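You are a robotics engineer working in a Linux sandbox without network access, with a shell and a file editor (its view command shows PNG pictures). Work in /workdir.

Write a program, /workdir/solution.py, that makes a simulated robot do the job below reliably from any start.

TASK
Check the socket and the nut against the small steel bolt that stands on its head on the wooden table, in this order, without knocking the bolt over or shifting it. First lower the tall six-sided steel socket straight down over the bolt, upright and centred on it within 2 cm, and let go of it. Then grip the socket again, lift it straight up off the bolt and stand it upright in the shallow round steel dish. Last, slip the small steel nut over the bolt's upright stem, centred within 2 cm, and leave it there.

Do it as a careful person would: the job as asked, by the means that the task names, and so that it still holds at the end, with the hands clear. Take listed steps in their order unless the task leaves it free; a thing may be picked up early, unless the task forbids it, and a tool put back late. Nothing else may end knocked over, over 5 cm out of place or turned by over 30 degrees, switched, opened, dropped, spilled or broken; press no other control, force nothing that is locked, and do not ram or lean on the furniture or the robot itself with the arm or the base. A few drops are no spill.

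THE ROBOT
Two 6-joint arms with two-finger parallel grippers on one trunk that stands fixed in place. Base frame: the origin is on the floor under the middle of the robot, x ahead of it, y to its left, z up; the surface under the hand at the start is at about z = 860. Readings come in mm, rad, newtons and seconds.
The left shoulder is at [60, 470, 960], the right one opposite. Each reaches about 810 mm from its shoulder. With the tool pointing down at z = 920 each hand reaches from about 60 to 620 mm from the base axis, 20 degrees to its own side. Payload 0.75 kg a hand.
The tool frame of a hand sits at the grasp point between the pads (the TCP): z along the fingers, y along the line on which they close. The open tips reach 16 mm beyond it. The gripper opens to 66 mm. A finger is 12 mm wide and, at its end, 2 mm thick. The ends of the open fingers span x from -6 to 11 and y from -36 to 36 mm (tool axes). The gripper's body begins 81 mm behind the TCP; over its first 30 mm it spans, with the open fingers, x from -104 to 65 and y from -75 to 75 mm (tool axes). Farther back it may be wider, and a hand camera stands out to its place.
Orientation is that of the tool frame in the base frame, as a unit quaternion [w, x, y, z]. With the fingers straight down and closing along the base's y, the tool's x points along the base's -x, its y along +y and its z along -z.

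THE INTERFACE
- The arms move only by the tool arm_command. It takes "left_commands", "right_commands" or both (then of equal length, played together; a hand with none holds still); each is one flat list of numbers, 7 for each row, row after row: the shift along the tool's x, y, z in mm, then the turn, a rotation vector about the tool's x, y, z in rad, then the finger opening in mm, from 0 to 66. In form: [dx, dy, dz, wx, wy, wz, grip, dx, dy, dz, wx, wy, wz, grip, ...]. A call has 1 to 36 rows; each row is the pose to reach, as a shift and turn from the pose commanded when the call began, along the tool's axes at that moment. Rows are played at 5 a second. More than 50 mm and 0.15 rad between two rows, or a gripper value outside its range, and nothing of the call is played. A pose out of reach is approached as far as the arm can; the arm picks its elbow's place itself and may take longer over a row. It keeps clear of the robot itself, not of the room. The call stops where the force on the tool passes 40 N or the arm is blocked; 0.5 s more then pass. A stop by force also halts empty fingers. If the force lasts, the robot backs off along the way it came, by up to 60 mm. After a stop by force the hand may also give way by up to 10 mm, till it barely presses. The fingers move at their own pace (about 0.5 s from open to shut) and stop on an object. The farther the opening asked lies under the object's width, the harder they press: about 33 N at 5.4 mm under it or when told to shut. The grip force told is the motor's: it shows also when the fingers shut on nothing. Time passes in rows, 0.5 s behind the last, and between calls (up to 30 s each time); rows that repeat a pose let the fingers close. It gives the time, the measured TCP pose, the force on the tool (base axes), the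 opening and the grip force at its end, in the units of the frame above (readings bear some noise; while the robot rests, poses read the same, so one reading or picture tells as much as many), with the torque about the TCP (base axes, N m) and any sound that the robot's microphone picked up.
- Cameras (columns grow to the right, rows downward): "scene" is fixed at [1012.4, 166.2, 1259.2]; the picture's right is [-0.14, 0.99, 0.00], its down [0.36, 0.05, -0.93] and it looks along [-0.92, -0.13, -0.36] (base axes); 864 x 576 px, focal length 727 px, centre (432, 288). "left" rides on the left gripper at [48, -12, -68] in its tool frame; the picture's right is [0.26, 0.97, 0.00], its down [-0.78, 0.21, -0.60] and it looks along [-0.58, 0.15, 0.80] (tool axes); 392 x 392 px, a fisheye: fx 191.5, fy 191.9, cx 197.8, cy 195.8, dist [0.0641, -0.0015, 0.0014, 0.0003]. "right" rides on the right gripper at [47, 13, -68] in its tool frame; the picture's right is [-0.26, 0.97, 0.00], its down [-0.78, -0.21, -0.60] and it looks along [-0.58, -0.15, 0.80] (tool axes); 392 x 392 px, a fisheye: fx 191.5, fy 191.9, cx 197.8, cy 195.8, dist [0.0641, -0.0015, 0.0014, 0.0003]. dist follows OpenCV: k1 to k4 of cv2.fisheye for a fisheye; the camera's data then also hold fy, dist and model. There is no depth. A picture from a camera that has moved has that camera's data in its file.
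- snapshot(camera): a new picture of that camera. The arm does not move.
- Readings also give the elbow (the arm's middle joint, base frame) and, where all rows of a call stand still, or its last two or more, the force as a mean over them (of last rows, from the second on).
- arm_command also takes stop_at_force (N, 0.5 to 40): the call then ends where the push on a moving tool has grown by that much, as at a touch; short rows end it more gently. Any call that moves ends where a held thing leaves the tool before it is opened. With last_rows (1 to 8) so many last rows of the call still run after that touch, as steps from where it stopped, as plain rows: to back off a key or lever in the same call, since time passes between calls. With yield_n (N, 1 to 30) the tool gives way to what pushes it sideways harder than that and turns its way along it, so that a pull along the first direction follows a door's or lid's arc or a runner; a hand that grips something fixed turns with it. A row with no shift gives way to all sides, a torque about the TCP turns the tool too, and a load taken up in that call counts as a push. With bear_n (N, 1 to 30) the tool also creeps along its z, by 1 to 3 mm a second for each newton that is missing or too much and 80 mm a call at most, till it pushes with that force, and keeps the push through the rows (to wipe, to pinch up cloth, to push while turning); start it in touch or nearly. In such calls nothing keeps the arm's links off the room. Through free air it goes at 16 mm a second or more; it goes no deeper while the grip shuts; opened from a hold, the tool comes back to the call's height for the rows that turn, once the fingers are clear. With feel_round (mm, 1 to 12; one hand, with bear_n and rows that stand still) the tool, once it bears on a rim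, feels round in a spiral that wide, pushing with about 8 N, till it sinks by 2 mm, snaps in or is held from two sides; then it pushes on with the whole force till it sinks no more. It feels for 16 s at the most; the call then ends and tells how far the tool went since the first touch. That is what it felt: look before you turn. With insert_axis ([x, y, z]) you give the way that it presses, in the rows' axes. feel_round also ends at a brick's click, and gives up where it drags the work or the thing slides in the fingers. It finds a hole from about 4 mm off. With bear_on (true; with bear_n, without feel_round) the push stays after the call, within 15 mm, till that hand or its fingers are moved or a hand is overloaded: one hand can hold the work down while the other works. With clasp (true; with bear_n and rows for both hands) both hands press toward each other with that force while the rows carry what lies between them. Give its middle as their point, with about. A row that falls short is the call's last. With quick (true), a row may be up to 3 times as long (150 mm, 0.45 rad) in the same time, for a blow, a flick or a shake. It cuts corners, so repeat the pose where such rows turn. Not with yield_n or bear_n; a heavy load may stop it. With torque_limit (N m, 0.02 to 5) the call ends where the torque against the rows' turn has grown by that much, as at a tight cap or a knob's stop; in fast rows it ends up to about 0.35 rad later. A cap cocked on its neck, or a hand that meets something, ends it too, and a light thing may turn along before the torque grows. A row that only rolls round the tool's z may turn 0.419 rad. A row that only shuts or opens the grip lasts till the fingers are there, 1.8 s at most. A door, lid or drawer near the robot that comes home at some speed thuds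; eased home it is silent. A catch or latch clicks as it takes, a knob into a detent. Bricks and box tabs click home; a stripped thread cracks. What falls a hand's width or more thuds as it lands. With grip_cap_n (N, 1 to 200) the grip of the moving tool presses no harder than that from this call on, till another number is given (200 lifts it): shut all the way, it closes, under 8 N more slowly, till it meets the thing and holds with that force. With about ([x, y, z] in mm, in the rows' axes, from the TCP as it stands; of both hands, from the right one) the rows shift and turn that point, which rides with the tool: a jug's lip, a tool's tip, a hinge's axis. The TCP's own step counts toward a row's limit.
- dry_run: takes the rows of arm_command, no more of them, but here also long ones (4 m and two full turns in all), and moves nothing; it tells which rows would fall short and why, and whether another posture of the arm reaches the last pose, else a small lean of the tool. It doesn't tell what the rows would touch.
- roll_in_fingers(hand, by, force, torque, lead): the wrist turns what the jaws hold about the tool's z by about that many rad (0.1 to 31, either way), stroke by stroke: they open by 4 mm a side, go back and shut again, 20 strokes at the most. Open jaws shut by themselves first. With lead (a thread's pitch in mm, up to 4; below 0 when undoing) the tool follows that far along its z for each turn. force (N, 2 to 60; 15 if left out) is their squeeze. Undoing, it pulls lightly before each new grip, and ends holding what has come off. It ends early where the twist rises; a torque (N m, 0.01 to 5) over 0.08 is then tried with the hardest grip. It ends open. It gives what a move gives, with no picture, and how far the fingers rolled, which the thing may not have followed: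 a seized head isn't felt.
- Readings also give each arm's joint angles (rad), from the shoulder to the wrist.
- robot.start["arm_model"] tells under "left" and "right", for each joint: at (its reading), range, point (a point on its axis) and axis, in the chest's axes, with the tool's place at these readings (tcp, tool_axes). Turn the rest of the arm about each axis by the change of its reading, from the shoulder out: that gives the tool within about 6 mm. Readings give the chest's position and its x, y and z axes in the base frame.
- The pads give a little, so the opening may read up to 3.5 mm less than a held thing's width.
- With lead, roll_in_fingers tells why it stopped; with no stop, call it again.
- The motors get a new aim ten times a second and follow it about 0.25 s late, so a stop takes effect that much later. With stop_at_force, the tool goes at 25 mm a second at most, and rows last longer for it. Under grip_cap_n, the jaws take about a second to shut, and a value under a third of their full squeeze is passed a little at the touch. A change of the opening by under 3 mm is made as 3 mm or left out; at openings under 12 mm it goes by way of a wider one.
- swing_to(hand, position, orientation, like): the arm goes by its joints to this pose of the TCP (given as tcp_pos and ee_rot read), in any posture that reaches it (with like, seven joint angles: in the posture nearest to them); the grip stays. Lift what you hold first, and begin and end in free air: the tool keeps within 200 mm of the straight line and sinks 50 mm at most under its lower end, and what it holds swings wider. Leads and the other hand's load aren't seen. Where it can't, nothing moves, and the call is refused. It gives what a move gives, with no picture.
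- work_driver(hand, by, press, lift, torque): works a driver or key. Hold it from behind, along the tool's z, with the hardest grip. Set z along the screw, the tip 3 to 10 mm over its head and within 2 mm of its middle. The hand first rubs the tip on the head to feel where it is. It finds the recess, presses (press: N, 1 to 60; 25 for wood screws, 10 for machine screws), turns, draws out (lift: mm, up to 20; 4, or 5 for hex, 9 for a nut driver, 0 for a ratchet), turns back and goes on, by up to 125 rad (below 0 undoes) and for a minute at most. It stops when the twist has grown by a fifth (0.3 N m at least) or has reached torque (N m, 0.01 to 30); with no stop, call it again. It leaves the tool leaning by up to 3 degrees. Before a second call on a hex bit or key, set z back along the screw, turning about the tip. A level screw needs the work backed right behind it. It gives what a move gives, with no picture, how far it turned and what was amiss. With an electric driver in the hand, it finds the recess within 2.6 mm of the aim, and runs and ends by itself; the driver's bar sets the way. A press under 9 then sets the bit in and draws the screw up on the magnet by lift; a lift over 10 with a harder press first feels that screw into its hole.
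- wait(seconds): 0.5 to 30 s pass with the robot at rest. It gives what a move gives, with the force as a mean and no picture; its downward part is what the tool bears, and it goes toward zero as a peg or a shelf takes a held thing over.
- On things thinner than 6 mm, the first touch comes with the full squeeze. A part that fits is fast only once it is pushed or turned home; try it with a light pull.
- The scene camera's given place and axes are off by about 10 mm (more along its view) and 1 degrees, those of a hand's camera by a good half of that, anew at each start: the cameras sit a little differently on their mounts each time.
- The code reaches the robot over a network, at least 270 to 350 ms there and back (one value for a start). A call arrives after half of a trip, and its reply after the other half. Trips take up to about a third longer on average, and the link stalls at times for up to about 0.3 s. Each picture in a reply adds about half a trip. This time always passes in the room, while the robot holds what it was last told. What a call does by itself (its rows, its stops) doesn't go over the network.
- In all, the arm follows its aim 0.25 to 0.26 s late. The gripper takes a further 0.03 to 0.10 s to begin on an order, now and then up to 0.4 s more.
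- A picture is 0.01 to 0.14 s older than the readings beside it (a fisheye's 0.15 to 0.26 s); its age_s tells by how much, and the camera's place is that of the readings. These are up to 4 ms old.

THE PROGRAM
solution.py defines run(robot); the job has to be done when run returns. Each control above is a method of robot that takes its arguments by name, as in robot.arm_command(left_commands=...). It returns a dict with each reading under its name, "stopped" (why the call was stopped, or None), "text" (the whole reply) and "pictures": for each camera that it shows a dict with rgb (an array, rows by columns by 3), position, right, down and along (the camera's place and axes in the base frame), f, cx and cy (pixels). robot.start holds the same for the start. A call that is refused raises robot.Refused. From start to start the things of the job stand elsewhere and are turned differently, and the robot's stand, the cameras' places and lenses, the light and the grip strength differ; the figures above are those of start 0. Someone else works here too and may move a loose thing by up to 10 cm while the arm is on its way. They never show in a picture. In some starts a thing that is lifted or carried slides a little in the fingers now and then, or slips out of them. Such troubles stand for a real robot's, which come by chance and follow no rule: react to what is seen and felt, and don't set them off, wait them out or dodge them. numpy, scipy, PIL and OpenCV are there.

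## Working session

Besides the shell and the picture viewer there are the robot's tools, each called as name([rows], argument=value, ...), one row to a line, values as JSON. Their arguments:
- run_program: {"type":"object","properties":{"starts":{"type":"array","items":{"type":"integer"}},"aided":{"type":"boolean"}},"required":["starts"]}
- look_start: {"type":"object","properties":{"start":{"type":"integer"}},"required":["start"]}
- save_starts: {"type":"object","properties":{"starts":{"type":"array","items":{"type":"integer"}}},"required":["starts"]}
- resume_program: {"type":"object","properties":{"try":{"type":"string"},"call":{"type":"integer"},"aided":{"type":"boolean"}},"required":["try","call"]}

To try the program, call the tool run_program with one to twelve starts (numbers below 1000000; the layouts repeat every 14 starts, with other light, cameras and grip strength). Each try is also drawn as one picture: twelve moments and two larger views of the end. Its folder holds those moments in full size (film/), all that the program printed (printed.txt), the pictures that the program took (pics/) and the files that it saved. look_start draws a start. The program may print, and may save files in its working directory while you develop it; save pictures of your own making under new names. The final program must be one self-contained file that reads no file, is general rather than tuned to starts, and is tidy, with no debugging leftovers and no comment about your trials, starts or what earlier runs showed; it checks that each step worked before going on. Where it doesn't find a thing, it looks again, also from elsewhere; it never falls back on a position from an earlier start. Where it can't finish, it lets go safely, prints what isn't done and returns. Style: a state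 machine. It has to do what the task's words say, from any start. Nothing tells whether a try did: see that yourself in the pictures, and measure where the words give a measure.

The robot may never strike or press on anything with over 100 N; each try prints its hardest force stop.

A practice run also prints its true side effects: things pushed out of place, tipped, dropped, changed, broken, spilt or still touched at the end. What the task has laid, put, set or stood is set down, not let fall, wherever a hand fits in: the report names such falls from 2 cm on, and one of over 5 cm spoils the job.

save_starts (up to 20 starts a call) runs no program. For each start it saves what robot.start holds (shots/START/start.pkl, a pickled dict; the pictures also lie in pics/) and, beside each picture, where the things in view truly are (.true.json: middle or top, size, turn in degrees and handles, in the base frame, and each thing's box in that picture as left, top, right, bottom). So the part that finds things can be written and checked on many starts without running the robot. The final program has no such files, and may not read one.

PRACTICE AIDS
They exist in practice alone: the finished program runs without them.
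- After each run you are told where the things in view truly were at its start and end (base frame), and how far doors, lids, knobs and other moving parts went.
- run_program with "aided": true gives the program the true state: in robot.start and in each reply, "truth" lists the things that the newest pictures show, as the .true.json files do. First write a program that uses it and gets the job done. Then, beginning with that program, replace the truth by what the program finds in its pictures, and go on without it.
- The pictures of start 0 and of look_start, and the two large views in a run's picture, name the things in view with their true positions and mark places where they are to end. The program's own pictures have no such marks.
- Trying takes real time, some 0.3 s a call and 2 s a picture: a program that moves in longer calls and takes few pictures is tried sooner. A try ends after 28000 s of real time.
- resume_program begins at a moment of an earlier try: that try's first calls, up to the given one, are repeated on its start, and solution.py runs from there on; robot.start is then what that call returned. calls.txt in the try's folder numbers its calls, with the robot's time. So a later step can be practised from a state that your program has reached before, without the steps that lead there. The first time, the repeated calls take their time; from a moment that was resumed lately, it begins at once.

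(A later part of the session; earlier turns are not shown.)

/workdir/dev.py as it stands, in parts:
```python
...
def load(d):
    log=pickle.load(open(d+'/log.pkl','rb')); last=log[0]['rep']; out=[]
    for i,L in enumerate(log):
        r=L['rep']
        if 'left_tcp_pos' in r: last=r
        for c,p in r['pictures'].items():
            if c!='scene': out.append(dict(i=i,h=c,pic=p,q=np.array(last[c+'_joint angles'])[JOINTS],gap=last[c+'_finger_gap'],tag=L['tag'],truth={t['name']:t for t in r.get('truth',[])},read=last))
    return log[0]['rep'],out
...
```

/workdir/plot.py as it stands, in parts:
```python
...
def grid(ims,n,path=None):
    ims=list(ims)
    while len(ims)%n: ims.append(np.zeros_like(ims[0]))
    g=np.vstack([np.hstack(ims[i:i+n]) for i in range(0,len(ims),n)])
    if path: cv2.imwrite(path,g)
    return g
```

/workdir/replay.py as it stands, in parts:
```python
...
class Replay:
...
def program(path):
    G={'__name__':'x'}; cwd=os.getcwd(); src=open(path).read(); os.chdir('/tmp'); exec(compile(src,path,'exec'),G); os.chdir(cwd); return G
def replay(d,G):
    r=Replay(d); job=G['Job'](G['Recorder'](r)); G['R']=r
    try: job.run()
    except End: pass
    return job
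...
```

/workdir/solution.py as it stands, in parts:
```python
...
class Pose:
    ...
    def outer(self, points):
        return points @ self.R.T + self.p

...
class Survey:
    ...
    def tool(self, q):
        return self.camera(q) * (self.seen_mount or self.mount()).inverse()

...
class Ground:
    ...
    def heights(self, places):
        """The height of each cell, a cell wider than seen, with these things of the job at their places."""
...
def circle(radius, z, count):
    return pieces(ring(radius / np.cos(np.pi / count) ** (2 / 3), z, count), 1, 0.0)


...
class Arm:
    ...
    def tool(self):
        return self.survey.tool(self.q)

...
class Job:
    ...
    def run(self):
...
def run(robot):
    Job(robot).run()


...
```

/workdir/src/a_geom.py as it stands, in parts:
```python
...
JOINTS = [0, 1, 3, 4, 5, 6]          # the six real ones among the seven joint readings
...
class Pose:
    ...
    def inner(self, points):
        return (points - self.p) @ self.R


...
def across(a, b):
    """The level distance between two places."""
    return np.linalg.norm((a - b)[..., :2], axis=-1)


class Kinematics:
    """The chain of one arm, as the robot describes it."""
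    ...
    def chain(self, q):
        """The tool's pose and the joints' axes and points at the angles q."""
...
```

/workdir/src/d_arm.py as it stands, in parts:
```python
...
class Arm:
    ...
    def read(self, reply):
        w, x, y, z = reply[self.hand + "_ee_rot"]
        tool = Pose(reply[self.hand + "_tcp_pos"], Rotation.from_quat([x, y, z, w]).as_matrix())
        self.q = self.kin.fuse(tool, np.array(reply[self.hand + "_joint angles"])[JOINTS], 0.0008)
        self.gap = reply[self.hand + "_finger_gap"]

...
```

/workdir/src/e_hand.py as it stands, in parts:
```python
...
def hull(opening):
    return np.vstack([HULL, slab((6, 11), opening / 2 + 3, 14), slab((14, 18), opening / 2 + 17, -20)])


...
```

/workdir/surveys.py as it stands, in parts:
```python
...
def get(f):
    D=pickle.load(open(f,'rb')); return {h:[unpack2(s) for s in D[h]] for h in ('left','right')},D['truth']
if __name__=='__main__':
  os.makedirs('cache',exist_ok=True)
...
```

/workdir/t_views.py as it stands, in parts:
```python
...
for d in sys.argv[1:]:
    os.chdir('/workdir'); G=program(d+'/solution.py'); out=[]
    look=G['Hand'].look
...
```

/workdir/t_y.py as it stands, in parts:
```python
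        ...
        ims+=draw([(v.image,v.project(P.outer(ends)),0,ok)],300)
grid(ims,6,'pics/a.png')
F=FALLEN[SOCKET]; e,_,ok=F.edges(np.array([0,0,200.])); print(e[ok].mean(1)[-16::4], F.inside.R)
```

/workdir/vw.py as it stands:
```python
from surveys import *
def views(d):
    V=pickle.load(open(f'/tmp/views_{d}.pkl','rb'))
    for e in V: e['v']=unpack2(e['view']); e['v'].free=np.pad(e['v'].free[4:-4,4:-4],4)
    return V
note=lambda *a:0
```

```bash
cd /workdir
ls src; python t_slip.py 024 | cut -c1-170; awk '/^== /{c++} c>=7 && c<=22' runs/024_start12/notes.txt | grep -v "^look\|^lower" | cut -c1-175 | sed -n 1,60p
```

```text
a_geom.py
a_gfit.py
b_survey.py
c_things.py
d_arm.py
e_hand.py
f_job.py
rec.py
z_dev.py
024_start0 49 bring deep rel world [-0.9 -2.5 -0.5] from [301. 216. 905.] to [332.  62. 904.] tilt 1 gap 26.7 rows 23
024_start0 97 bring deep rel world [-1.3 -0.   1.8] from [346. -11. 935.] to [376.  10. 936.] tilt 0 gap 26.7 rows 8
024_start0 254 recover nut rel world [ 0.7  0.1 -2.7] from [346. -11. 906.] to [347. -82. 906.] tilt 5 gap 17.8 rows 12
024_start0 418 bring nut rel world [-5.6 -1.1 -2.4] from [290.  38. 904.] to [330.   8. 904.] tilt 1 gap 17.8 rows 16
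024_start0 456 bring nut rel world [ 0.4 -0.2 -2.3] from [335.  11. 903.] to [364. -29. 902.] tilt 0 gap 17.8 rows 10
024_start0 494 bring nut rel world [ 0.9  0.1 -2.3] from [368. -83. 905.] to [367. -26. 903.] tilt 0 gap 17.8 rows 11
024_start11 139 bring nut rel world [ 2.3 -1.3 -0.6] from [226. -53. 873.] to [314.  11. 868.] tilt 1 gap 17.9 rows 17
024_start11 197 bring nut rel world [-1.2 -0.2 -1.9] from [401.  60. 904.] to [355.  41. 903.] tilt 2 gap 17.9 rows 10
024_start12 54 bring deep rel world [-0.7 -0.8 -2.8] from [343. 105. 902.] to [371. -42. 904.] tilt 1 gap 26.8 rows 22
024_start12 144 bring deep rel world [ 3.7 -0.8 -5.3] from [ 385. -111.  922.] to [386. -47. 932.] tilt 2 gap 26.8 rows 12
024_start12 146 bring deep rel world [12.3  5.5 -5.4] from [386. -46. 915.] to [383. 134. 905.] tilt 1 gap 26.8 rows 26
024_start12 156 line_up deep rel world [1.5 1.7 1.9] from [390. 251. 932.] to [391. 250. 912.] tilt 1 gap 26.8 rows 9
024_start3 46 take deep rel world [  2.   -0.6 -12.2] from [292.  88. 892.] to [295.  87. 892.] tilt 0 gap 27.1 rows 3
024_start3 85 bring deep rel world [ 3.5 -1.6  1.5] from [300.  94. 937.] to [353.  48. 935.] tilt 1 gap 26.7 rows 12
024_start4 56 bring deep rel world [-0.8 -0.1 -2.3] from [392.   6. 932.] to [451. -48. 935.] tilt 2 gap 26.6 rows 14
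024_start4 153 bring nut rel world [-1.4  2.   0.6] from [ 355. -135.  871.] to [379. -92. 874.] tilt 0 gap 17.9 rows 19
024_start4 155 bring nut rel world [-1.5  2.2  1.9] from [377. -92. 898.] to [401. -50. 910.] tilt 0 gap 17.9 rows 17
024_start5 93 take deep rel world [-0.3 -0.8 -5. ] from [437.  12. 896.] to [436.  11. 927.] tilt 1 gap 26.7 rows 11
024_start5 144 bring nut rel world [ 2.7  3.9 -4.1] from [ 401. -107.  870.] to [414. -61. 872.] tilt 1 gap 17.8 rows 22
024_start6 55 bring deep rel world [ 1.2 -1.7 -0.9] from [450. 174. 905.] to [515.  70. 903.] tilt 1 gap 26.9 rows 19
024_start6 60 bring deep rel world [-0.9 -0.8 -3.4] from [547.  50. 941.] to [546.  50. 980.] tilt 3 gap 26.9 rows 9
024_start6 66 bring deep rel world [1.6 1.5 0.5] from [ 585.   26. 1008.] to [585.  27. 936.] tilt 3 gap 26.9 rows 13
024_start6 226 bring deep rel world [ 1.2 -0.6 -4.5] from [556.   6. 930.] to [582.  52. 926.] tilt 0 gap 26.9 rows 11
024_start6 233 bring deep rel world [-0.9  0.7 -2.1] from [642. 116. 934.] to [659. 186. 926.] tilt 2 gap 26.9 rows 12
024_start6 268 bring nut rel world [-1.1  0.1  3.6] from [432. -64. 874.] to [490. -31. 876.] tilt 0 gap 17.9 rows 12
== set_down 68 right [('deep', [390, -114, 896], 1), ('bolt', [389, -114, 876], 0), ('part', [390, 252, 873], 0), ('nut', [256, -174, 865], 0)]
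rise [-0.32 -1.29 49.41]
== verify 74 right [('deep', [390, -114, 892], 0), ('bolt', [389, -114, 876], 0), ('part', [390, 252, 873], 0), ('nut', [256, -174, 865], 0)]
confirm socket 1 [ 389.41 -111.56  860.  ] [0.6  0.52 0.  ] 0.77 0.77
== find 75 right [('deep', [390, -114, 892], 0), ('bolt', [389, -114, 876], 0), ('part', [390, 252, 873], 0), ('nut', [256, -174, 865], 0)]
move over [ 387.34 -113.12  961.27] [ 200. -330. 1130.] [(0, 200)]
move over [ 198.72  331.   1130.39] [ 384.1   265.6  1018.58] [(-1, 200)]
move over [ 385.46  265.98 1019.97] [354.72 225.15 997.49] [(-1, 137)]
spot dish [377.12 240.58 860.  ] [-0.38  1.08  0.  ] [0.91 0.36 0.35] [ 0. 18. 21.]
move over [354.88 226.36 998.64] [ 406.23  -90.54 1060.  ] [(0, 200)]
move over [ 405.34  -91.32 1058.12] [ 362.72 -115.17 1060.  ] [(0, 200)]
spot fallen socket [ 454.26 -247.78  860.  ] [  64.86 -136.22    0.  ] [  0.23   0.27   0.31 379.72 263.47 373.67] [   149.    150.     11.      0. 132000.   7000.]
move over [ 362.38 -115.55 1058.36] [ 406.23  -90.54 1056.13] [(-1, 198)]
move over [ 404.52  -91.6  1052.27] [ 362.72 -115.17 1056.13] [(0, 196)]
spot socket [ 366.78 -125.99  860.  ] [-22.63 -14.43   0.  ] [  0.48   0.2    0.37 371.23 311.36 297.  ] [     0.     86.    148. 157000. 116000. 152000.]
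TROUBLE the socket is not seen where it was expected [ 362.24 -116.78 1051.72]
== recover 91 left [('deep', [390, -114, 892], 0), ('bolt', [389, -114, 876], 0), ('part', [390, 252, 873], 0), ('nut', [256, -174, 865], 0)]
== find 92 left [('deep', [390, -114, 892], 0), ('bolt', [389, -114, 876], 0), ('part', [390, 252, 873], 0), ('nut', [256, -174, 865], 0)]
== survey 92 left [('deep', [390, -114, 892], 0), ('bolt', [389, -114, 876], 0), ('part', [390, 252, 873], 0), ('nut', [256, -174, 865], 0)]
move over [ 362.11 -117.05 1051.7 ] [ 200.  330. 1130.] [(0, 200)]
move over [ 199.01 -330.7  1134.65] [ 200. -330. 1130.] []
move over [ 475.02 -127.38 1067.31] [ 200. -330. 1130.] []
move over [ 198.87  329.74 1133.1 ] [ 200.  330. 1130.] []
guesses socket [[389.0, -112.0], [597.0, 216.0]] [0.96 0.93 0.44 0.27]
== find 119 left [('deep', [390, -114, 892], 0), ('bolt', [389, -114, 876], 0), ('part', [390, 252, 873], 0), ('nut', [256, -174, 865], 0)]
move over [ 477.32  128.95 1058.53] [383.68 266.69 973.  ] []
move over [381.07 266.15 968.28] [354.36 226.19 973.  ] []
spot dish [377.33 240.12 860.  ] [ 0.21 -0.45  0.  ] [0.9  0.25 0.28] [  0. 132. 109.]
move over [354.27 227.7  970.59] [406.24 -90.57 992.  ] [(0, 130)]
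move over [406.36 -92.1  994.03] [ 362.73 -115.2   992.  ] []
spot socket [ 367.34 -126.57  860.  ] [-22.07 -14.99   0.  ] [0.99 0.22 0.18] [  0. 146. 127.]
== take 128 left [('deep', [390, -114, 892], 0), ('bolt', [389, -114, 876], 0), ('part', [390, 252, 873], 0), ('nut', [256, -174, 865], 0)]
plan socket [1.29 4.71 0.85] -0.47
move over [ 362.08 -115.61  987.88] [ 367.33 -121.15  972.  ] []
confirm socket 1 [ 367.71 -126.33  860.  ] [0.37 0.24 0.  ] 0.91 0.91
confirm socket 2 [ 367.79 -126.37  860.  ] [ 0.08 -0.03  0.  ] 0.82 0.62
confirm socket 3 [ 367.88 -126.39  860.  ] [ 0.09 -0.02  0.  ] 0.82 0.52
at grasp [ 3.29 -1.49  3.66] [-1.49 -0.58 -4.89]
held socket [  0.2   -0.06  -0.02   2.4    2.58 -25.34] 0.8
gripped 26.8 [ -4.67   0.02  -2.72  17.14 -31.08  18.82]
rise [-1.87  1.54  1.83]
held socket [ 0.    0.14  0.04  4.68  1.72 12.86] 0.8
== bring 143 left [('deep', [386, -112, 894], 1), ('bolt', [388, -113, 876], 0), ('part', [390, 252, 873], 0), ('nut', [256, -174, 865], 0)]
move over [ 364.5  -120.28  907.15] [367.99 122.54 919.27] [(0, 91), (9, 91), (9, 59), (-1, 59)]
held socket [-0.01  0.18 -0.17  4.97  0.6  17.6 ] 0.93
move over [363.47 123.54 918.09] [364.69 207.33 945.27] [(0, 60), (2, 60), (2, 84), (-1, 84)]
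held socket [-0.01  0.17 -0.13  4.21 -4.09 17.57] 1.0
move over [364.97 208.17 946.92] [390.54 272.6  945.27] [(-1, 85)]
held socket [ 0.    0.13 -0.13  4.14 -2.28 13.5 ] 0.87
confirm dish 2 [378.54 239.32 860.  ] [ 1.21 -0.81  0.  ] 0.87 0.83
== line_up 154 left [('deep', [408, 285, 934], 0), ('bolt', [392, -65, 866], 98), ('part', [390, 252, 873], 0), ('nut', [256, -174, 865], 0)]
held socket [-0.    0.21 -0.13  5.69 -3.93 20.64] 0.94
confirm dish 2 [378.61 239.34 860.  ] [0.08 0.02 0.  ] 0.87 0.83
held socket [-0.01  0.23 -0.11  6.22 -5.77 22.74] 1.0
confirm dish 2 [378.58 239.28 860.  ] [-0.03 -0.06  0.  ] 0.87 0.83
== set_down 158 left [('deep', [391, 250, 912], 1), ('bolt', [392, -65, 866], 98), ('part', [390, 252, 873], 0), ('nut', [256, -174, 865], 0)]
rise [ 0.96  1.3  50.13]
== verify 169 left [('deep', [393, 252, 896], 0), ('bolt', [392, -65, 866], 98), ('part', [390, 252, 873], 0), ('nut', [256, -174, 865], 0)]
confirm socket 1 [381.04 239.85 864.  ] [0.76 1.36 0.  ] 0.55 0.55
== find 170 left [('deep', [393, 252, 896], 0), ('bolt', [392, -65, 866], 98), ('part', [390, 252, 873], 0), ('nut', [256, -174, 865], 0)]
```

```bash
cd /workdir && f(){ sed -E "s/\('(deep|part)', [^)]*\),? ?//g" | cut -c1-165; }; echo "--- 5"; awk '/^== find/{c++} c>=3' runs/024_start5/notes.txt | grep -v "^look\|^lower" | f | sed -n 1,22p; echo "--- 4";  awk '/^== find/{c++} c>=3' runs/024_start4/notes.txt | grep -v "^look\|^held\|^move\|^confirm" | f | sed -n '5,60p' | awk '/^dip/{printf "%s;",$0;next}1' | sed 's/  */ /g'
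```

```text
--- 5
== find 118 left [('bolt', [437, 11, 876], 0), ('nut', [402, -104, 865], 0)]
move over [543.82 126.68 964.6 ] [ 200.  330. 1130.] [(0, 178)]
move over [ 200.34 -331.76 1130.  ] [413.99  16.92 975.8 ] [(-1, 200)]
move over [413.78  16.86 956.95] [453.17 -14.15 975.8 ] []
spot bolt [446.13   0.88 860.  ] [ 6.34 -8.34  0.  ] [0.84 0.28 0.28] [  0.  69. 150.]
move over [452.64 -14.53 966.97] [ 384.18 -103.6  1018.58] [(0, 159), (-1, 159)]
move over [ 384.48 -104.19 1017.91] [ 419.88 -138.61  988.58] [(-1, 129)]
spot nut [ 409.59 -113.58  860.  ] [0.56 0.39 0.  ] [0.89 0.18 0.32] [  0. 124. 110.]
== take 130 right [('bolt', [437, 11, 876], 0), ('nut', [402, -104, 865], 0)]
plan nut [0.97 5.81 0.65] -1.27
move over [ 419.26 -137.97  993.95] [ 406.71 -112.11  918.23] [(-1, 134)]
confirm nut 1 [ 409.92 -113.28  860.  ] [0.33 0.3  0.  ] 0.92 0.92
confirm nut 2 [ 409.83 -113.11  860.  ] [-0.09  0.17  0.  ] 0.96 0.96
confirm nut 3 [ 409.8  -113.03  860.  ] [-0.04  0.08  0.  ] 0.94 0.92
at grasp [-0.4  -0.16 -0.34] [ 0.04 -0.19  0.51]
held nut [  0.09  -0.16  -0.     0.73   3.11 -24.04] 0.9
gripped 17.8 [ 0.48 -0.15  0.18 13.99  5.31 19.56]
rise [-1.17 -0.77  3.3 ]
held nut [-0.01  0.03  0.03  1.81 12.84  3.01] 0.9
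== bring 143 right [('bolt', [437, 11, 876], 0), ('nut', [401, -106, 868], 1)]
move over [ 406.01 -112.48  884.33] [420.7  -71.69 889.9 ] [(0, 30)]
held nut [-0.01 -0.09 -0.01  0.59 -4.96  3.39] 0.95
--- 4
plan nut [0.84 5.37 0.2 ] -1.78
lower [ 0.76 -0.72 7.15] 6.0
lower [0.69 0.47 4.67] 5.0
lower [0.35 0.09 1.39] 3.27
lower [-0.14 0.02 0.01] 1.5
at grasp [0.41 0.11 0.2 ] [-0.14 0.35 -0.27]
gripped 17.9 [-0.56 -0.26 -0.51 5.25 3.63 26.23]
rise [-2.3 -1.46 6.37]
== bring 153 right [('bolt', [419, -64, 876], 0), ('nut', [355, -135, 871], 0)]
== line_up 161 right [('bolt', [419, -64, 876], 0), ('nut', [436, -57, 907], 1)]
dip [-0.09 -0.35 -0.14] -0.13;dip [ 0.44 -0.14 0.7 ] -0.09;dip [ 0.06 -0.25 -0.29] -0.11;dip [ 0.33 0.47 -0.22] -0.05;dip [0.17 0.86 1.98] 0.04;dip [-0.07 -0.3 0.74] -0.38;dip [0.45 0.02 2.39] -0.25;dip [-0.2 -0.15 0.48] -0.18;rise [ 1.55 -0.01 10.89]
== bring 208 right [('bolt', [419, -64, 876], 0), ('nut', [420, -65, 908], 1)]
== line_up 214 right [('bolt', [419, -64, 876], 0), ('nut', [419, -44, 910], 1)]
dip [ 0.3 -0.6 -0.31] 2.55;dip [ 0.56 0.06 -0.43] 2.66;dip [-0.63 -0.09 -0.18] 2.83;dip [ 0.59 -0.21 2.89] 2.88;dip [-0.63 0.55 -0.18] 2.99;dip [-0.03 -0.6 -2.2 ] 2.71;== set_down 247 right [('bolt', [419, -64, 876], 0), ('nut', [420, -65, 896], 0)]
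lower [ 0.95 2.02 23.3 ] 6.0
lower [ 1.01 2.15 23.31] 7.5
lower [ 1.07 1.09 23.12] 9.0
lower [ 1.19 1.06 24.72] 6.0
lower [ 1.19 0.79 24.62] 7.5
lower [ 1.17 0.87 24.61] 9.0
TROUBLE the nut does not come to rest on the bolt [414.12 -51.69 908.17]
== recover 254 right [('bolt', [420, -63, 876], 0), ('nut', [420, -64, 896], 1)]
rise [1.04 1.13 6.72]
lower [-0.62 2.09 5.68] 6.0
lower [0.33 1.03 3.15] 3.98
lower [0.3 0.61 2.62] 2.21
lower [0.44 0.16 1.91] 1.84
lower [ 0.41 -0.14 1. ] 1.5
lower [ 0.57 -0.09 1. ] 1.5
lower [0.58 0.02 0.96] 3.0
lower [0.57 0.1 0.96] 4.5
rise [ 0.64 -0.64 49.29]
TROUBLE the right arm stopped in row 3 (right hand): the force on the tool passed its limit at 40 N (the readings are from after the stop); the commanded pose is now
== recover 271 right [('bolt', [420, -63, 876], 0), ('nut', [439, 8, 865], 0)]
rise [ 0.55 -0.54 33.88]
== find 274 right [('bolt', [420, -63, 876], 0), ('nut', [439, 8, 865], 0)]
spot bolt [413.05 -52.99 860. ] [0.5 0.89 0. ] [0.87 0.38 0.42] [ 0. 76. 46.]
spot nut [430.54 18.96 860. ] [-0.03 -1.14 -0.96] [0.94 0.37 0.35] [ 0. 114. 80.]
== take 282 right [('bolt', [420, -63, 876], 0), ('nut', [439, 8, 865], 0)]
plan nut [0.41 0.92 0.4 ] -0.0
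lower [0.29 0.28 8.81] 6.0
lower [0.05 1.01 1.4 ] 6.0
```

```bash
cd /workdir && cat > t_moved.py <<'E'
"""python t_moved.py runs/X name...: when did these things move"""
import pickle,sys,numpy as np
L=pickle.load(open(sys.argv[1]+'/log.pkl','rb')); prev={}
for i,l in enumerate(L):
    for t in l['rep'].get('truth',[]):
        if any(n in t['name'] for n in sys.argv[2:]):
            c=np.array(t['centre']); p=prev.get(t['name'])
            if p is not None and (np.linalg.norm(c-p[0])>1.5 or abs(t['tilt']-p[1])>2):
                r=[x['rep'] for x in L[:i+1] if 'left_tcp_pos' in x['rep']][-1]
                print(i,'(since %d)'%p[2],l['tag'],t['name'],c,t['tilt'],'L',np.round(r['left_tcp_pos']),'R',np.round(r['right_tcp_pos'])); p=None
            prev[t['name']]=(c,t['tilt'],i) if p is None else (p[0],p[1],i)
E
python t_moved.py runs/024_start5 cup; python t_moved.py runs/024_start6 bolt; python t_moved.py runs/024_start4 bolt;  python t_moved.py runs/024_start0 bolt; f(){ sed -E "s/\('(nut|part)', [^)]*\),? ?//g" | cut -c1-165; }; echo "--- 6"; awk '/^== take/{c++} c>=1' runs/024_start6/notes.txt | grep -v "^look\|^lower\|^held" | f | sed -n 1,34p
```

```text
144 (since 143) bring mixing cup [ 377. -212.  911.] 1 L [ 196.  338. 1132.] R [417. -72. 887.]
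300 (since 299) finish bolt [548.  -2. 876.] 2 L [571.  17. 876.] R [ 207. -332. 1130.]
247 (since 246) set_down bolt [419. -63. 876.] 4 L [ 201.  334. 1131.] R [420. -60. 908.]
249 (since 248) set_down bolt [420. -64. 876.] 1 L [ 201.  334. 1131.] R [421. -61. 908.]
316 (since 315) set_down bolt [421. -62. 876.] 1 L [ 201.  334. 1131.] R [419. -60. 885.]
550 (since 549) set_down bolt [348. -12. 876.] 0 L [ 184.  328. 1131.] R [351. -15. 877.]
--- 6
== take 42 left [('deep', [450, 173, 892], 0), ('bolt', [555, 6, 876], 0), ]
plan socket [0.82 5.31 0.8 ] -0.3
move over [420.77 149.71 993.21] [441.06 167.85 972.25] []
confirm socket 1 [443.54 163.93 860.  ] [-0.26  0.14  0.  ] 0.93 0.93
confirm socket 2 [443.58 164.06 860.  ] [0.04 0.13 0.  ] 0.94 0.55
confirm socket 3 [443.64 164.12 860.  ] [0.07 0.05 0.  ] 0.92 0.41
at grasp [-0.92  0.94  0.07] [ 1.16 -0.04  0.61]
gripped 26.9 [ -0.01   0.01   0.39   5.13 -16.67   4.01]
rise [-0.55  0.3  13.14]
== bring 55 left [('deep', [450, 174, 905], 0), ('bolt', [555, 6, 876], 0), ]
move over [441.66 168.43 923.75] [505.1   61.43 924.99] [(0, 65), (-1, 65)]
move over [503.97  63.13 921.45] [571.91  19.24 956.59] [(0, 65), (3, 65), (3, 97), (4, 97), (4, 145), (5, 145), (5, 153), (6, 153), (6, 169), (-1, 169)]
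move over [572.05  19.92 957.11] [523.33 -31.3  959.24] [(0, 99)]
confirm bolt 2 [546.02  -4.62 860.  ] [-0.65  0.46  0.  ] 0.89 0.85
== line_up 70 left [('deep', [536, -24, 941], 0), ('bolt', [555, 6, 876], 0), ]
confirm bolt 2 [545.99  -4.69 860.  ] [-0.03 -0.07  0.  ] 0.89 0.85
confirm bolt 2 [546.03  -4.7  860.  ] [ 0.04 -0.01  0.  ] 0.89 0.85
dip [ 0.1  -0.99 -0.93] 2.64
dip [ 0.08 -1.06 -1.17] 3.13
dip [ 0.72 -0.4  -1.81] 3.52
rise [ 0.28 -0.23 40.24]
== bring 90 left [('deep', [557, 6, 937], 3), ('bolt', [555, 6, 876], 0), ]
move over [545.47  -1.59 958.16] [522.68 -30.92 959.24] [(0, 99)]
move over [523.42 -30.19 961.31] [571.74  19.29 959.24] [(-1, 101)]
confirm bolt 2 [546.02  -4.67 860.  ] [-0.01  0.03  0.  ] 0.98 1.0
== line_up 94 left [('deep', [584, 28, 941], 0), ('bolt', [555, 6, 876], 0), ]
confirm bolt 2 [546.02  -4.66 860.  ] [-0.    0.01  0.  ] 0.96 1.0
confirm bolt 2 [546.01  -4.65 860.  ] [-0.01  0.01  0.  ] 0.96 1.0
dip [ 0.08 -0.71 -0.07] 1.31
dip [-0.24 -0.   -0.03] 1.2
dip [-0.   -0.82  0.39] 1.28
rise [ 0.44  0.16 36.99]
== bring 113 left [('deep', [555, 5, 936], 1), ('bolt', [555, 6, 876], 0), ]
move over [543.18  -2.2  957.11] [522.66 -30.87 959.24] [(0, 99)]
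```

```bash
cd /workdir && cat > t_map.py <<'E'
"""python t_map.py run:call ... -> height maps of the working hand at that call"""
from replay import *
from multiprocessing import Pool
def one(a):
    d,k=a.split(':'); d='/workdir/runs/'+d; G=program(d+'/solution.py' if 'own' in sys.argv else '/workdir/solution.py'); G['print']=lambda *a,**k:0
    r=Replay(d); r.log=r.log[:int(k)]; os.chdir('/tmp'); job=G['Job'](G['Recorder'](r))
    try: job.run()
    except End: pass
    h=job.hand; H=h.ground.heights(job.places)[5:65,10:90]
    im=cv2.resize(cv2.applyColorMap((H*1.27).astype(np.uint8),cv2.COLORMAP_TURBO),None,fx=6,fy=6,interpolation=cv2.INTER_NEAREST)
    px=lambda p:(int((p[1]+405)*.6),int((p[0]-145)*.6))
    for n,t in h.robot.known.items():
        if 'size' in t and 'cap' not in n and t['size'][2]>8: cv2.circle(im,px(t['centre']),int(t['size'][0]*.3),(255,255,255),1); cv2.putText(im,'%d'%t['size'][2],px(t['centre']),0,.35,(255,255,255))
    for p in h.tool().outer(G['hull'](h.gap)): cv2.circle(im,px(p),1,(0,0,0),-1)
    cv2.putText(im,a+' '+h.hand,(3,12),0,.45,(255,255,255)); return im
if __name__=='__main__':
    with Pool(2) as p: ims=p.map(one,[a for a in sys.argv[1:] if ':' in a])
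    os.chdir('/workdir'); grid(ims,3,'pics/a.png')
E
OMP_NUM_THREADS=1 python t_map.py own 024_start5:143 024_start5:145 024_start6:57 024_start3:125 024_start12:88 024_start4:153
```

```text
(no output)
```

View /workdir/pics/a.png

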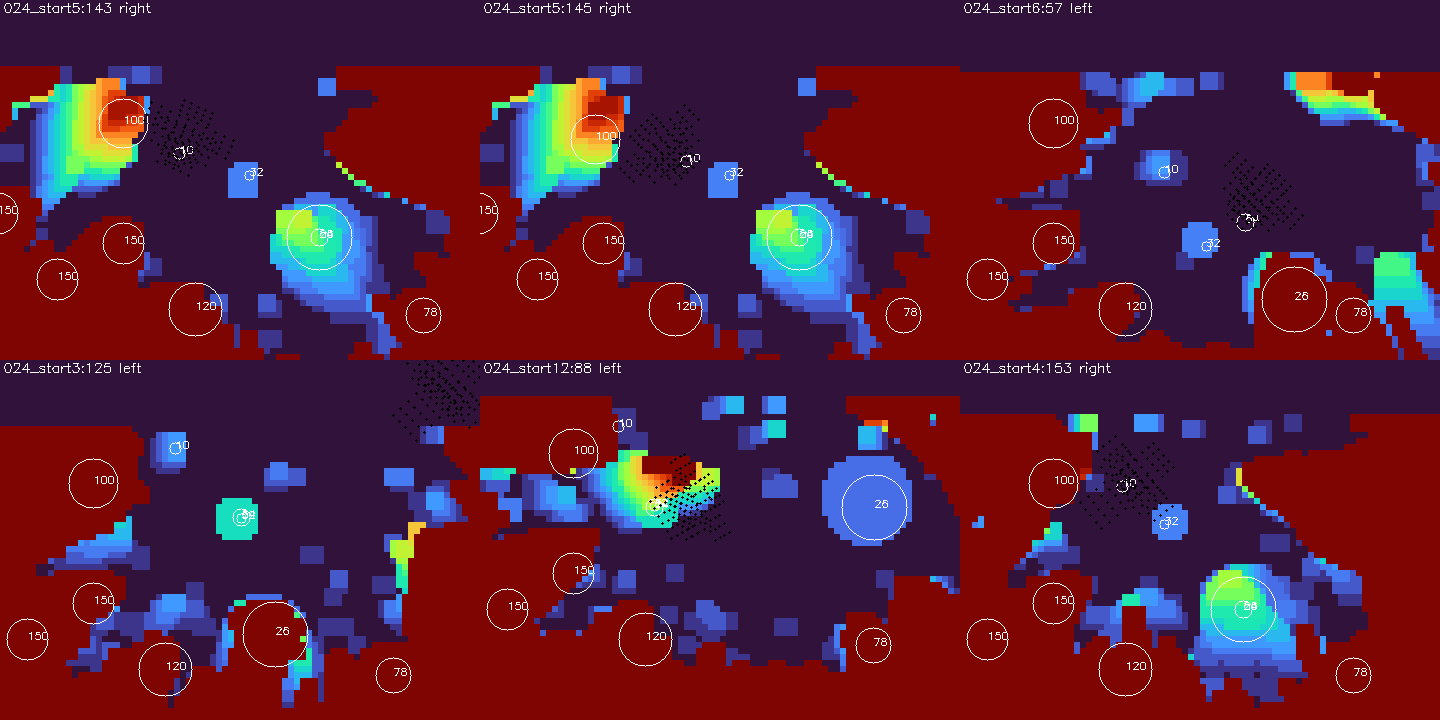

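```bash
cd /workdir && ls runs/024_start5/film; sed -n '142,147p' runs/024_start5/calls.txt | cut -c1-120; cat > t_y.py <<'E'
from vw import *
exec(open('src/e_hand.py').read())
L=pickle.load(open('runs/024_start5/log.pkl','rb')); kin=Kinematics(L[0]['rep'],'right')
R=[(i,l['rep']) for i,l in enumerate(L) if 138<=i<=146 and 'right_tcp_pos' in l['rep']]
ims=[]
for i,r in R:
    q=np.array(r['right_joint angles'])[JOINTS]; T,ax,pts=kin.chain(q); t={x['name']:x for x in r.get('truth',[])}
    H=T.outer(hull(18.)); d=across(H,np.array([350,-200,0.])); k=d.argmin()
    print(i,T.p,'z',T.R[:,2],'q',q,'wrist',pts[4],'elbow',pts[2],'F',r['right_force'],'near',hull(18.)[k],d[k].round(),H[k,2].round(),t.get('nut',{}).get('centre'))
print(T.inner(pts[4]))
st,P=load('runs/024_start5')
grid([np.ascontiguousarray(p['pic']['rgb'][...,::-1]) for p in P if 140<=p['i']<=148],4,'pics/a.png')
E
python t_y.py
```

```text
00_0s.png
01_32s.png
02_64s.png
03_93s.png
04_126s.png
05_153s.png
06_200s.png
07_237s.png
08_297s.png
09_366s.png
10_430s.png
11_512s.png
142 297.6 s snapshot
143 300.4 s arm_command
144 305.7 s arm_command
145 306.0 s snapshot
146 309.7 s arm_command
147 313.0 s arm_command
138 [ 398.74 -112.24  876.69] z [ 0.51 -0.27 -0.82] q [ 1.05  0.56  1.5  -0.68  1.16  1.81] wrist [ 297.72  -58.51 1040.51] elbow [ 165.32 -287.65 1181.72] F [-2.0, -1.0, 5.2] near [-20. -75. -81.] 37.0 956.0 [402.0, -105.0, 865.0]
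140 [ 397.55 -113.28  876.97] z [ 0.5  -0.28 -0.82] q [ 1.05  0.56  1.5  -0.68  1.16  1.8 ] wrist [ 296.9   -58.04 1040.51] elbow [ 164.96 -287.44 1181.72] F [5.4, 9.7, -5.1] near [-20. -75. -81.] 37.0 957.0 [401.0, -106.0, 865.0]
141 [ 397.04 -112.83  879.73] z [ 0.5  -0.28 -0.82] q [ 1.05  0.56  1.49 -0.67  1.17  1.79] wrist [ 297.08  -57.72 1043.74] elbow [ 164.51 -288.21 1182.56] F [-0.7, -1.8, -4.1] near [-20. -75. -81.] 37.0 960.0 [401.0, -106.0, 868.0]
143 [ 397.24 -113.54  881.89] z [ 0.5  -0.28 -0.82] q [ 1.05  0.56  1.49 -0.67  1.18  1.78] wrist [ 297.39  -57.19 1045.54] elbow [ 164.4  -288.4  1182.77] F [1.9, 4.0, -2.3] near [-20. -75. -81.] 37.0 963.0 [401.0, -107.0, 870.0]
144 [416.92 -71.83 887.59] z [ 0.42  0.43 -0.8 ] q [ 0.85  0.38  1.79 -0.12  0.33  0.23] wrist [ 332.25 -157.01 1047.29] elbow [ 169.55 -344.03 1216.19] F [-0.4, -1.6, -2.4] near [ 66. -26. -64.] 50.0 898.0 [414.0, -61.0, 872.0]
146 [414.62 -70.99 917.89] z [ 0.41  0.43 -0.8 ] q [ 0.85  0.33  1.75 -0.06  0.42  0.15] wrist [ 332.66 -157.8  1078.12] elbow [ 160.54 -354.85 1224.84] F [-0.7, -0.2, -4.1] near [ 66. -26. -64.] 50.0 929.0 [412.0, -61.0, 902.0]
[   0.01    0.   -199.82]
```

View /workdir/runs/024_start5/film.png

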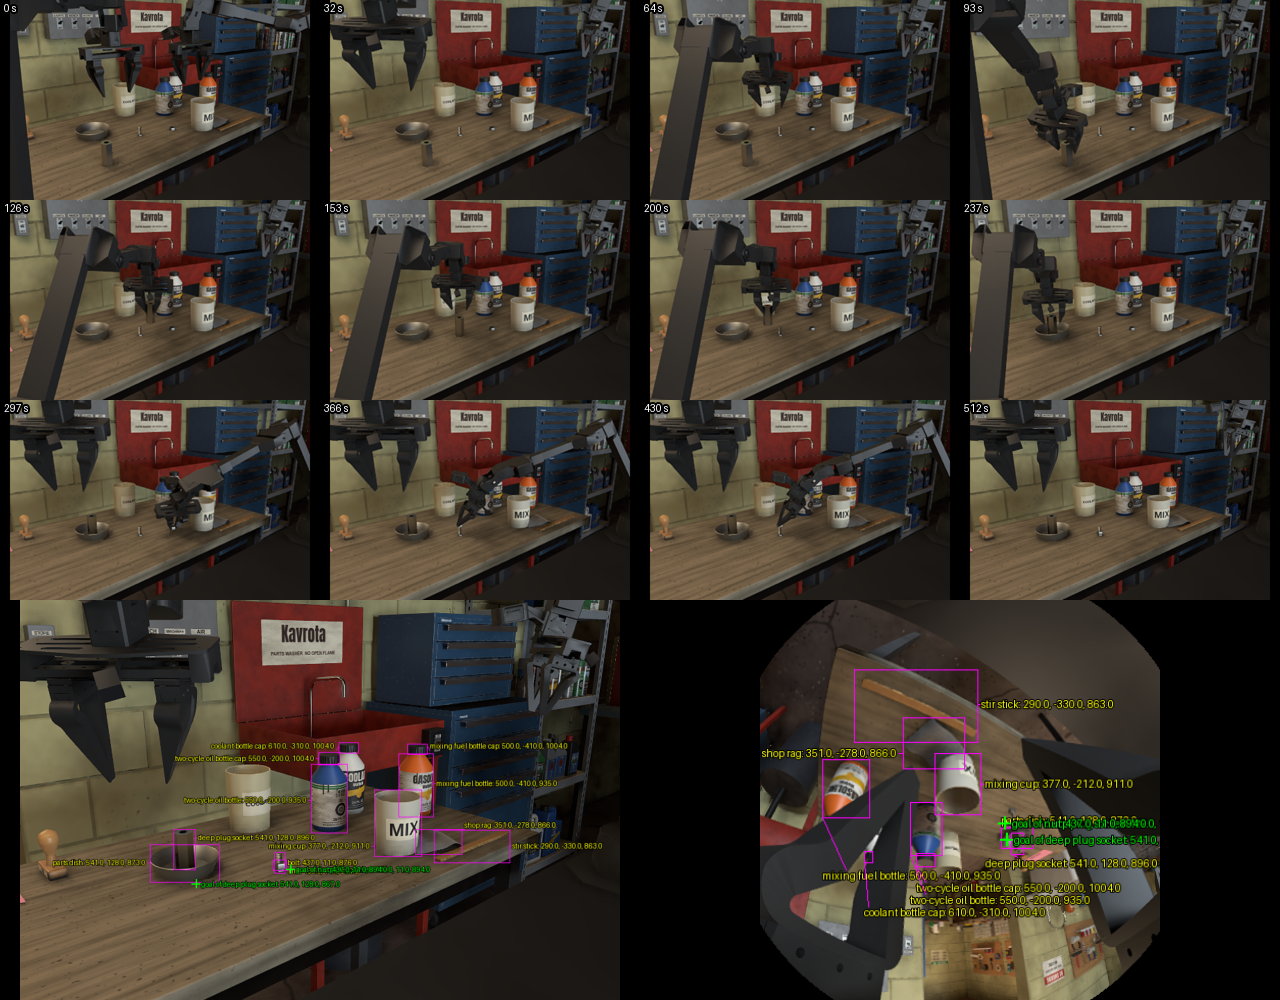

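```bash
cd /workdir
cat > t_dips.py <<'E'
import sys,re,glob
for f in sorted(sum([glob.glob(f'runs/{a}*/notes.txt') for a in sys.argv[1:]],[])):
    s=f[5:-10]+': '; nut=False
    for l in open(f):
        n=re.findall(r'-?\d+\.?\d*',l)
        if l.startswith('plan'): nut='nut' in l; s+='\n  %s lean %s aside %s: '%(l.split()[1],n[2],n[3])
        if l.startswith('dip'): s+='(%.1f,%.1f,%.1f)'%tuple(map(float,n[:3]))
        if l.startswith('== line_up'): s+=' |'
        if l.startswith('== verify'): s+=' OK'
        if l.startswith('TROUBLE'): s+=' ['+l[8:34]+']' if 'reach' not in l else '.'
        if l.startswith('held') and abs(float(n[2]))>.8 : s+=' slid%s/%s'%(n[2],n[4])
    print(s)
E
python t_dips.py 024_start0 024_start4 024_start5 024_start11 024_start6
```

```text
024_start0: 
  socket lean 0.2 aside -0.38:  |(0.5,-0.6,-1.5)(0.2,0.2,-2.8) OK
  socket lean 0.3 aside 0.02:  | OK
  nut lean 0.2 aside 0.17:  |(0.6,0.2,1.2)(1.2,0.1,1.2)(-0.2,-0.5,0.1)(0.4,0.3,1.3)(-0.3,0.4,0.3)(-0.1,-0.6,-0.1)(0.5,0.4,-0.2)(-1.2,-0.4,-0.1) |(0.3,0.1,-0.1)(-0.1,-0.4,1.5)(-0.0,-0.4,1.7)(0.5,-0.4,1.6)(0.3,0.0,0.6)(0.1,-0.6,-0.1)(0.4,0.2,-0.1)(0.0,-0.2,1.5) | slid-1.75/-31.21 [the nut has slid in the fi]
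  nut lean 0.2 aside -0.14:  |(0.2,-0.3,-0.3)(0.1,0.1,-0.4)(-0.1,-0.3,-0.4)(-0.3,-0.2,-0.3)(-1.0,-0.3,-0.1)(1.0,-0.6,1.7)(1.1,0.8,0.9)(-1.4,-0.3,-0.0) [the nut does not go over t]
  nut lean 0.2 aside -0.11:  slid-2.12/-19.77 [the nut has slid in the fi]
  nut lean 0.2 aside 0.5:  slid-2.25/-17.37 [the nut has slid in the fi]
  nut lean 0.25 aside -0.29:  slid-1.16/32.35 [the nut has slid in the fi]
  nut lean 0.2 aside -0.23:  slid-2.51/-1.24 [the nut has slid in the fi]
  nut lean 0.25 aside -0.05:  |(-0.2,-0.3,-4.2) OK
024_start11: 
  socket lean 0.2 aside -0.13:  |(0.4,0.5,-3.5) OK
  socket lean 0.45 aside 0.0:  | OK
  nut lean 0.2 aside 0.3:  |(-0.5,0.2,1.0)(1.5,0.8,0.9)(0.4,-0.0,0.6)(-0.4,0.1,0.6)(-0.5,-0.2,-0.9)(1.3,1.1,0.7)(-0.4,0.4,1.0)(-0.1,-0.2,-0.9) slid-2.27/51.36 [the nut has slid in the fi]
  nut lean 0.2 aside -0.14:  |(-0.3,-0.3,-0.1)(-0.4,-0.2,-0.3)(-0.3,-0.1,-0.3)(-1.2,-0.2,-6.3) OK
024_start4: 
  socket lean 0.6 aside 0.48:  |(0.3,-0.2,-1.8)(0.1,-1.0,-2.6) OK
  socket lean 0.6 aside 0.04:  | OK
  nut lean 0.2 aside -1.78:  |(-0.1,-0.3,-0.1)(0.4,-0.1,0.7)(0.1,-0.2,-0.3)(0.3,0.5,-0.2)(0.2,0.9,2.0)(-0.1,-0.3,0.7)(0.5,0.0,2.4)(-0.2,-0.1,0.5) |(0.3,-0.6,-0.3)(0.6,0.1,-0.4)(-0.6,-0.1,-0.2)(0.6,-0.2,2.9)(-0.6,0.6,-0.2)(-0.0,-0.6,-2.2) slid1.78/23.91 [the nut does not come to r] [the right arm stopped in r]
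  nut lean 0.4 aside -0.0:  |(0.4,-0.2,0.5)(0.0,-0.6,-2.9) OK
024_start5: 
  socket lean 0.4 aside -0.34:  |(-2.0,-0.0,-5.0) OK
  socket lean 0.4 aside 0.02:  slid-4.35/-5.1 | OK
  nut lean 0.65 aside -1.27:  |(0.3,-0.1,0.4)(-0.5,-0.4,-1.1)(0.8,-0.5,1.5)(0.4,-0.3,-0.0)(0.2,0.2,0.1)(0.3,-0.8,-0.0)(1.1,0.7,2.3)(-0.2,-0.4,-0.0) |(0.1,-0.2,-0.8)(-0.1,0.1,-1.1)(0.0,-0.4,0.1)(-0.0,-0.3,-0.1)(-0.1,0.4,-0.2)(-0.2,-0.7,-0.3)(-0.0,0.4,-0.2)(-0.4,-0.2,-0.1) |(-0.3,0.1,-2.8) OK
024_start6: 
  socket lean 0.8 aside -0.3:  slid-2.44/-50.66 |(0.1,-1.0,-0.9)(0.1,-1.1,-1.2)(0.7,-0.4,-1.8) |(0.1,-0.7,-0.1)(-0.2,-0.0,-0.0)(-0.0,-0.8,0.4) |(-0.1,0.4,0.7)(0.0,0.8,1.4)(0.5,-0.2,0.4) [the socket does not go ove]
  socket lean 0.8 aside -0.06:  |(-0.4,1.0,-1.4)(-0.8,0.7,-1.4)(-0.1,0.6,-2.4) OK
  socket lean 0.8 aside 0.0:  slid-3.11/23.49 | OK
  nut lean 0.75 aside 0.46:  slid-1.59/-68.18 [the nut has slid in the fi]...............
```

```bash
cd /workdir && python - <<'E'
import pickle,numpy as np
np.set_printoptions(precision=2,suppress=True,linewidth=200)
L=pickle.load(open('runs/024_start4/log.pkl','rb'))
for i in list(range(246,252))+list(range(262,274)):
    l=L[i]; r=l['rep']
    if 'right_tcp_pos' not in r: continue
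    c=np.array(l['args']['right_commands']).reshape(-1,7)
    print(i,len(c),c[-1][[0,1,2,6]],r['right_tcp_pos'],r['right_force'],r['right_finger_gap'],np.array(r['right_joint angles'])[[0,1,3,4,5,6]],(r['stopped'] or '')[:20])
print(L[270]['rep']['text'][:600])
E
grep -n -A12 "== recover 254" runs/024_start4/notes.txt | cut -c1-170 | grep -v lower
```

```text
246 3 [ 3.92  3.11 17.08  0.  ] [419.9, -62.5, 907.6] [-13.6, -18.2, -2.5] 17.9 [ 0.85  0.57  1.25  0.    1.11 -0.39] 
247 3 [-0.55  1.8   4.15  0.  ] [420.3, -60.2, 908.0] [-14.5, -17.5, 2.8] 17.9 [ 0.85  0.58  1.25  0.    1.11 -0.38] 
248 3 [ 2.44 -2.26  2.01  0.  ] [420.5, -60.1, 908.0] [-15.2, -16.1, 4.5] 17.9 [ 0.85  0.58  1.23  0.    1.12 -0.38] 
249 3 [ 0.15 -0.05  1.49  0.  ] [420.6, -61.1, 907.8] [-14.7, -15.4, 5.0] 17.9 [ 0.85  0.59  1.23  0.    1.13 -0.38] 
251 3 [-1.46  2.42 -2.76  0.  ] [420.8, -61.0, 907.8] [-12.9, -15.9, 2.2] 17.9 [ 0.85  0.59  1.23  0.    1.13 -0.38] 
262 3 [-0.16  3.12  0.4   0.  ] [438.5, 11.5, 878.0] [-5.9, -8.5, 4.1] 17.9 [ 0.92  0.9   0.77 -0.06  1.26 -0.08] 
263 3 [-0.82  0.06  0.98  0.  ] [438.6, 11.5, 878.0] [-17.9, -25.5, 0.3] 17.9 [ 0.92  0.9   0.76 -0.06  1.27 -0.08] 
264 3 [0.13 0.17 1.46 0.  ] [438.6, 11.6, 878.0] [-10.4, -14.4, 3.4] 17.9 [ 0.92  0.9   0.76 -0.06  1.27 -0.08] 
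265 3 [0.3  0.12 1.51 0.  ] [438.6, 11.7, 878.0] [-0.7, -2.0, 8.6] 17.9 [ 0.92  0.9   0.76 -0.06  1.27 -0.08] 
266 7 [ 0.  0.  0. 39.] [443.8, 8.3, 878.2] [-4.7, -9.0, 6.9] 38.4 [ 0.92  0.9   0.76 -0.07  1.26 -0.09] 
267 3 [ -9.05 -11.48 -38.48  39.  ] [443.5, 7.9, 886.0] [21.6, 29.7, 0.1] 38.8 [ 0.92  0.88  0.77 -0.07  1.27 -0.09] 
268 8 [ -5.49  -2.78 -26.01  39.  ] [444.7, 7.2, 927.5] [13.5, 18.8, 4.1] 38.8 [ 0.92  0.9   0.6  -0.07  1.43 -0.09] 
269 2 [ 0.  0.  0. 50.] [444.6, 7.1, 927.3] [13.1, 18.3, 3.4] 49.8 [ 0.92  0.9   0.61 -0.07  1.43 -0.09] 
270 3 [ -3.92  -2.77 -22.55  50.  ] [443.9, 6.5, 934.7] [10.5, 13.7, 6.5] 49.8 [ 0.92  0.87  0.62 -0.07  1.42 -0.09] stopped in row 3 (ri
271 2 [ 0.  0.  0. 50.] [443.9, 6.4, 934.2] [8.4, 13.2, 6.0] 49.8 [ 0.91  0.87  0.62 -0.07  1.42 -0.09] 
272 3 [ -6.03  -3.85 -30.    50.  ] [444.1, 5.4, 941.1] [-1.8, -3.1, -9.8] 49.8 [ 0.91  0.87  0.61 -0.07  1.43 -0.09] 
273 6 [-2.85 -0.94 -7.91 50.  ] [444.3, 5.5, 968.1] [12.6, 16.5, 6.5] 49.8 [ 0.91  0.9   0.46 -0.07  1.55 -0.09] 
time_s: 507.7
left_tcp_pos: [200.6, 334.2, 1131.4]
left_ee_rot: [0.111, 0.415, 0.902, -0.034]
left_force: [0.4, 0.5, -0.7]
left_mean force: [0.46, 0.13, -0.17]
left_moment: [0.0, 0.0, -0.01]
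left_finger_gap: 46.7
left_grasp_force: 0.1
left_joint angles: [0.778, -0.656, 0.0, 1.916, -0.012, 1.651, -0.086]
left_elbow: [-37.1, 565.0, 1233.9]
right_tcp_pos: [443.9, 6.5, 934.7]
right_ee_rot: [0.115, -0.478, 0.871, 0.015]
right_force: [10.5, 13.7, 6.5]
right_mean force: [23.22, 30.93, 2.98]
right_moment: [-0.43, 0.2, -0.09]
right_finger_gap: 49.8
right_grasp_force: 0.0
right_joint angles: [0.915, 0.8
223:== recover 254 right [('deep', [561, 67, 896], 0), ('bolt', [420, -63, 876], 0), ('part', [561, 67, 873], 0), ('nut', [420, -64, 896], 1)]
224-held nut [ 0.01 -0.04  0.07  0.15 -4.58 -2.19] 0.95
225-look [380.53 -99.53 960.82] True
226-rise [1.04 1.13 6.72]
227-move over [415.19 -50.46 914.91] [430.44  20.89 886.04] [(-1, 55)]
```

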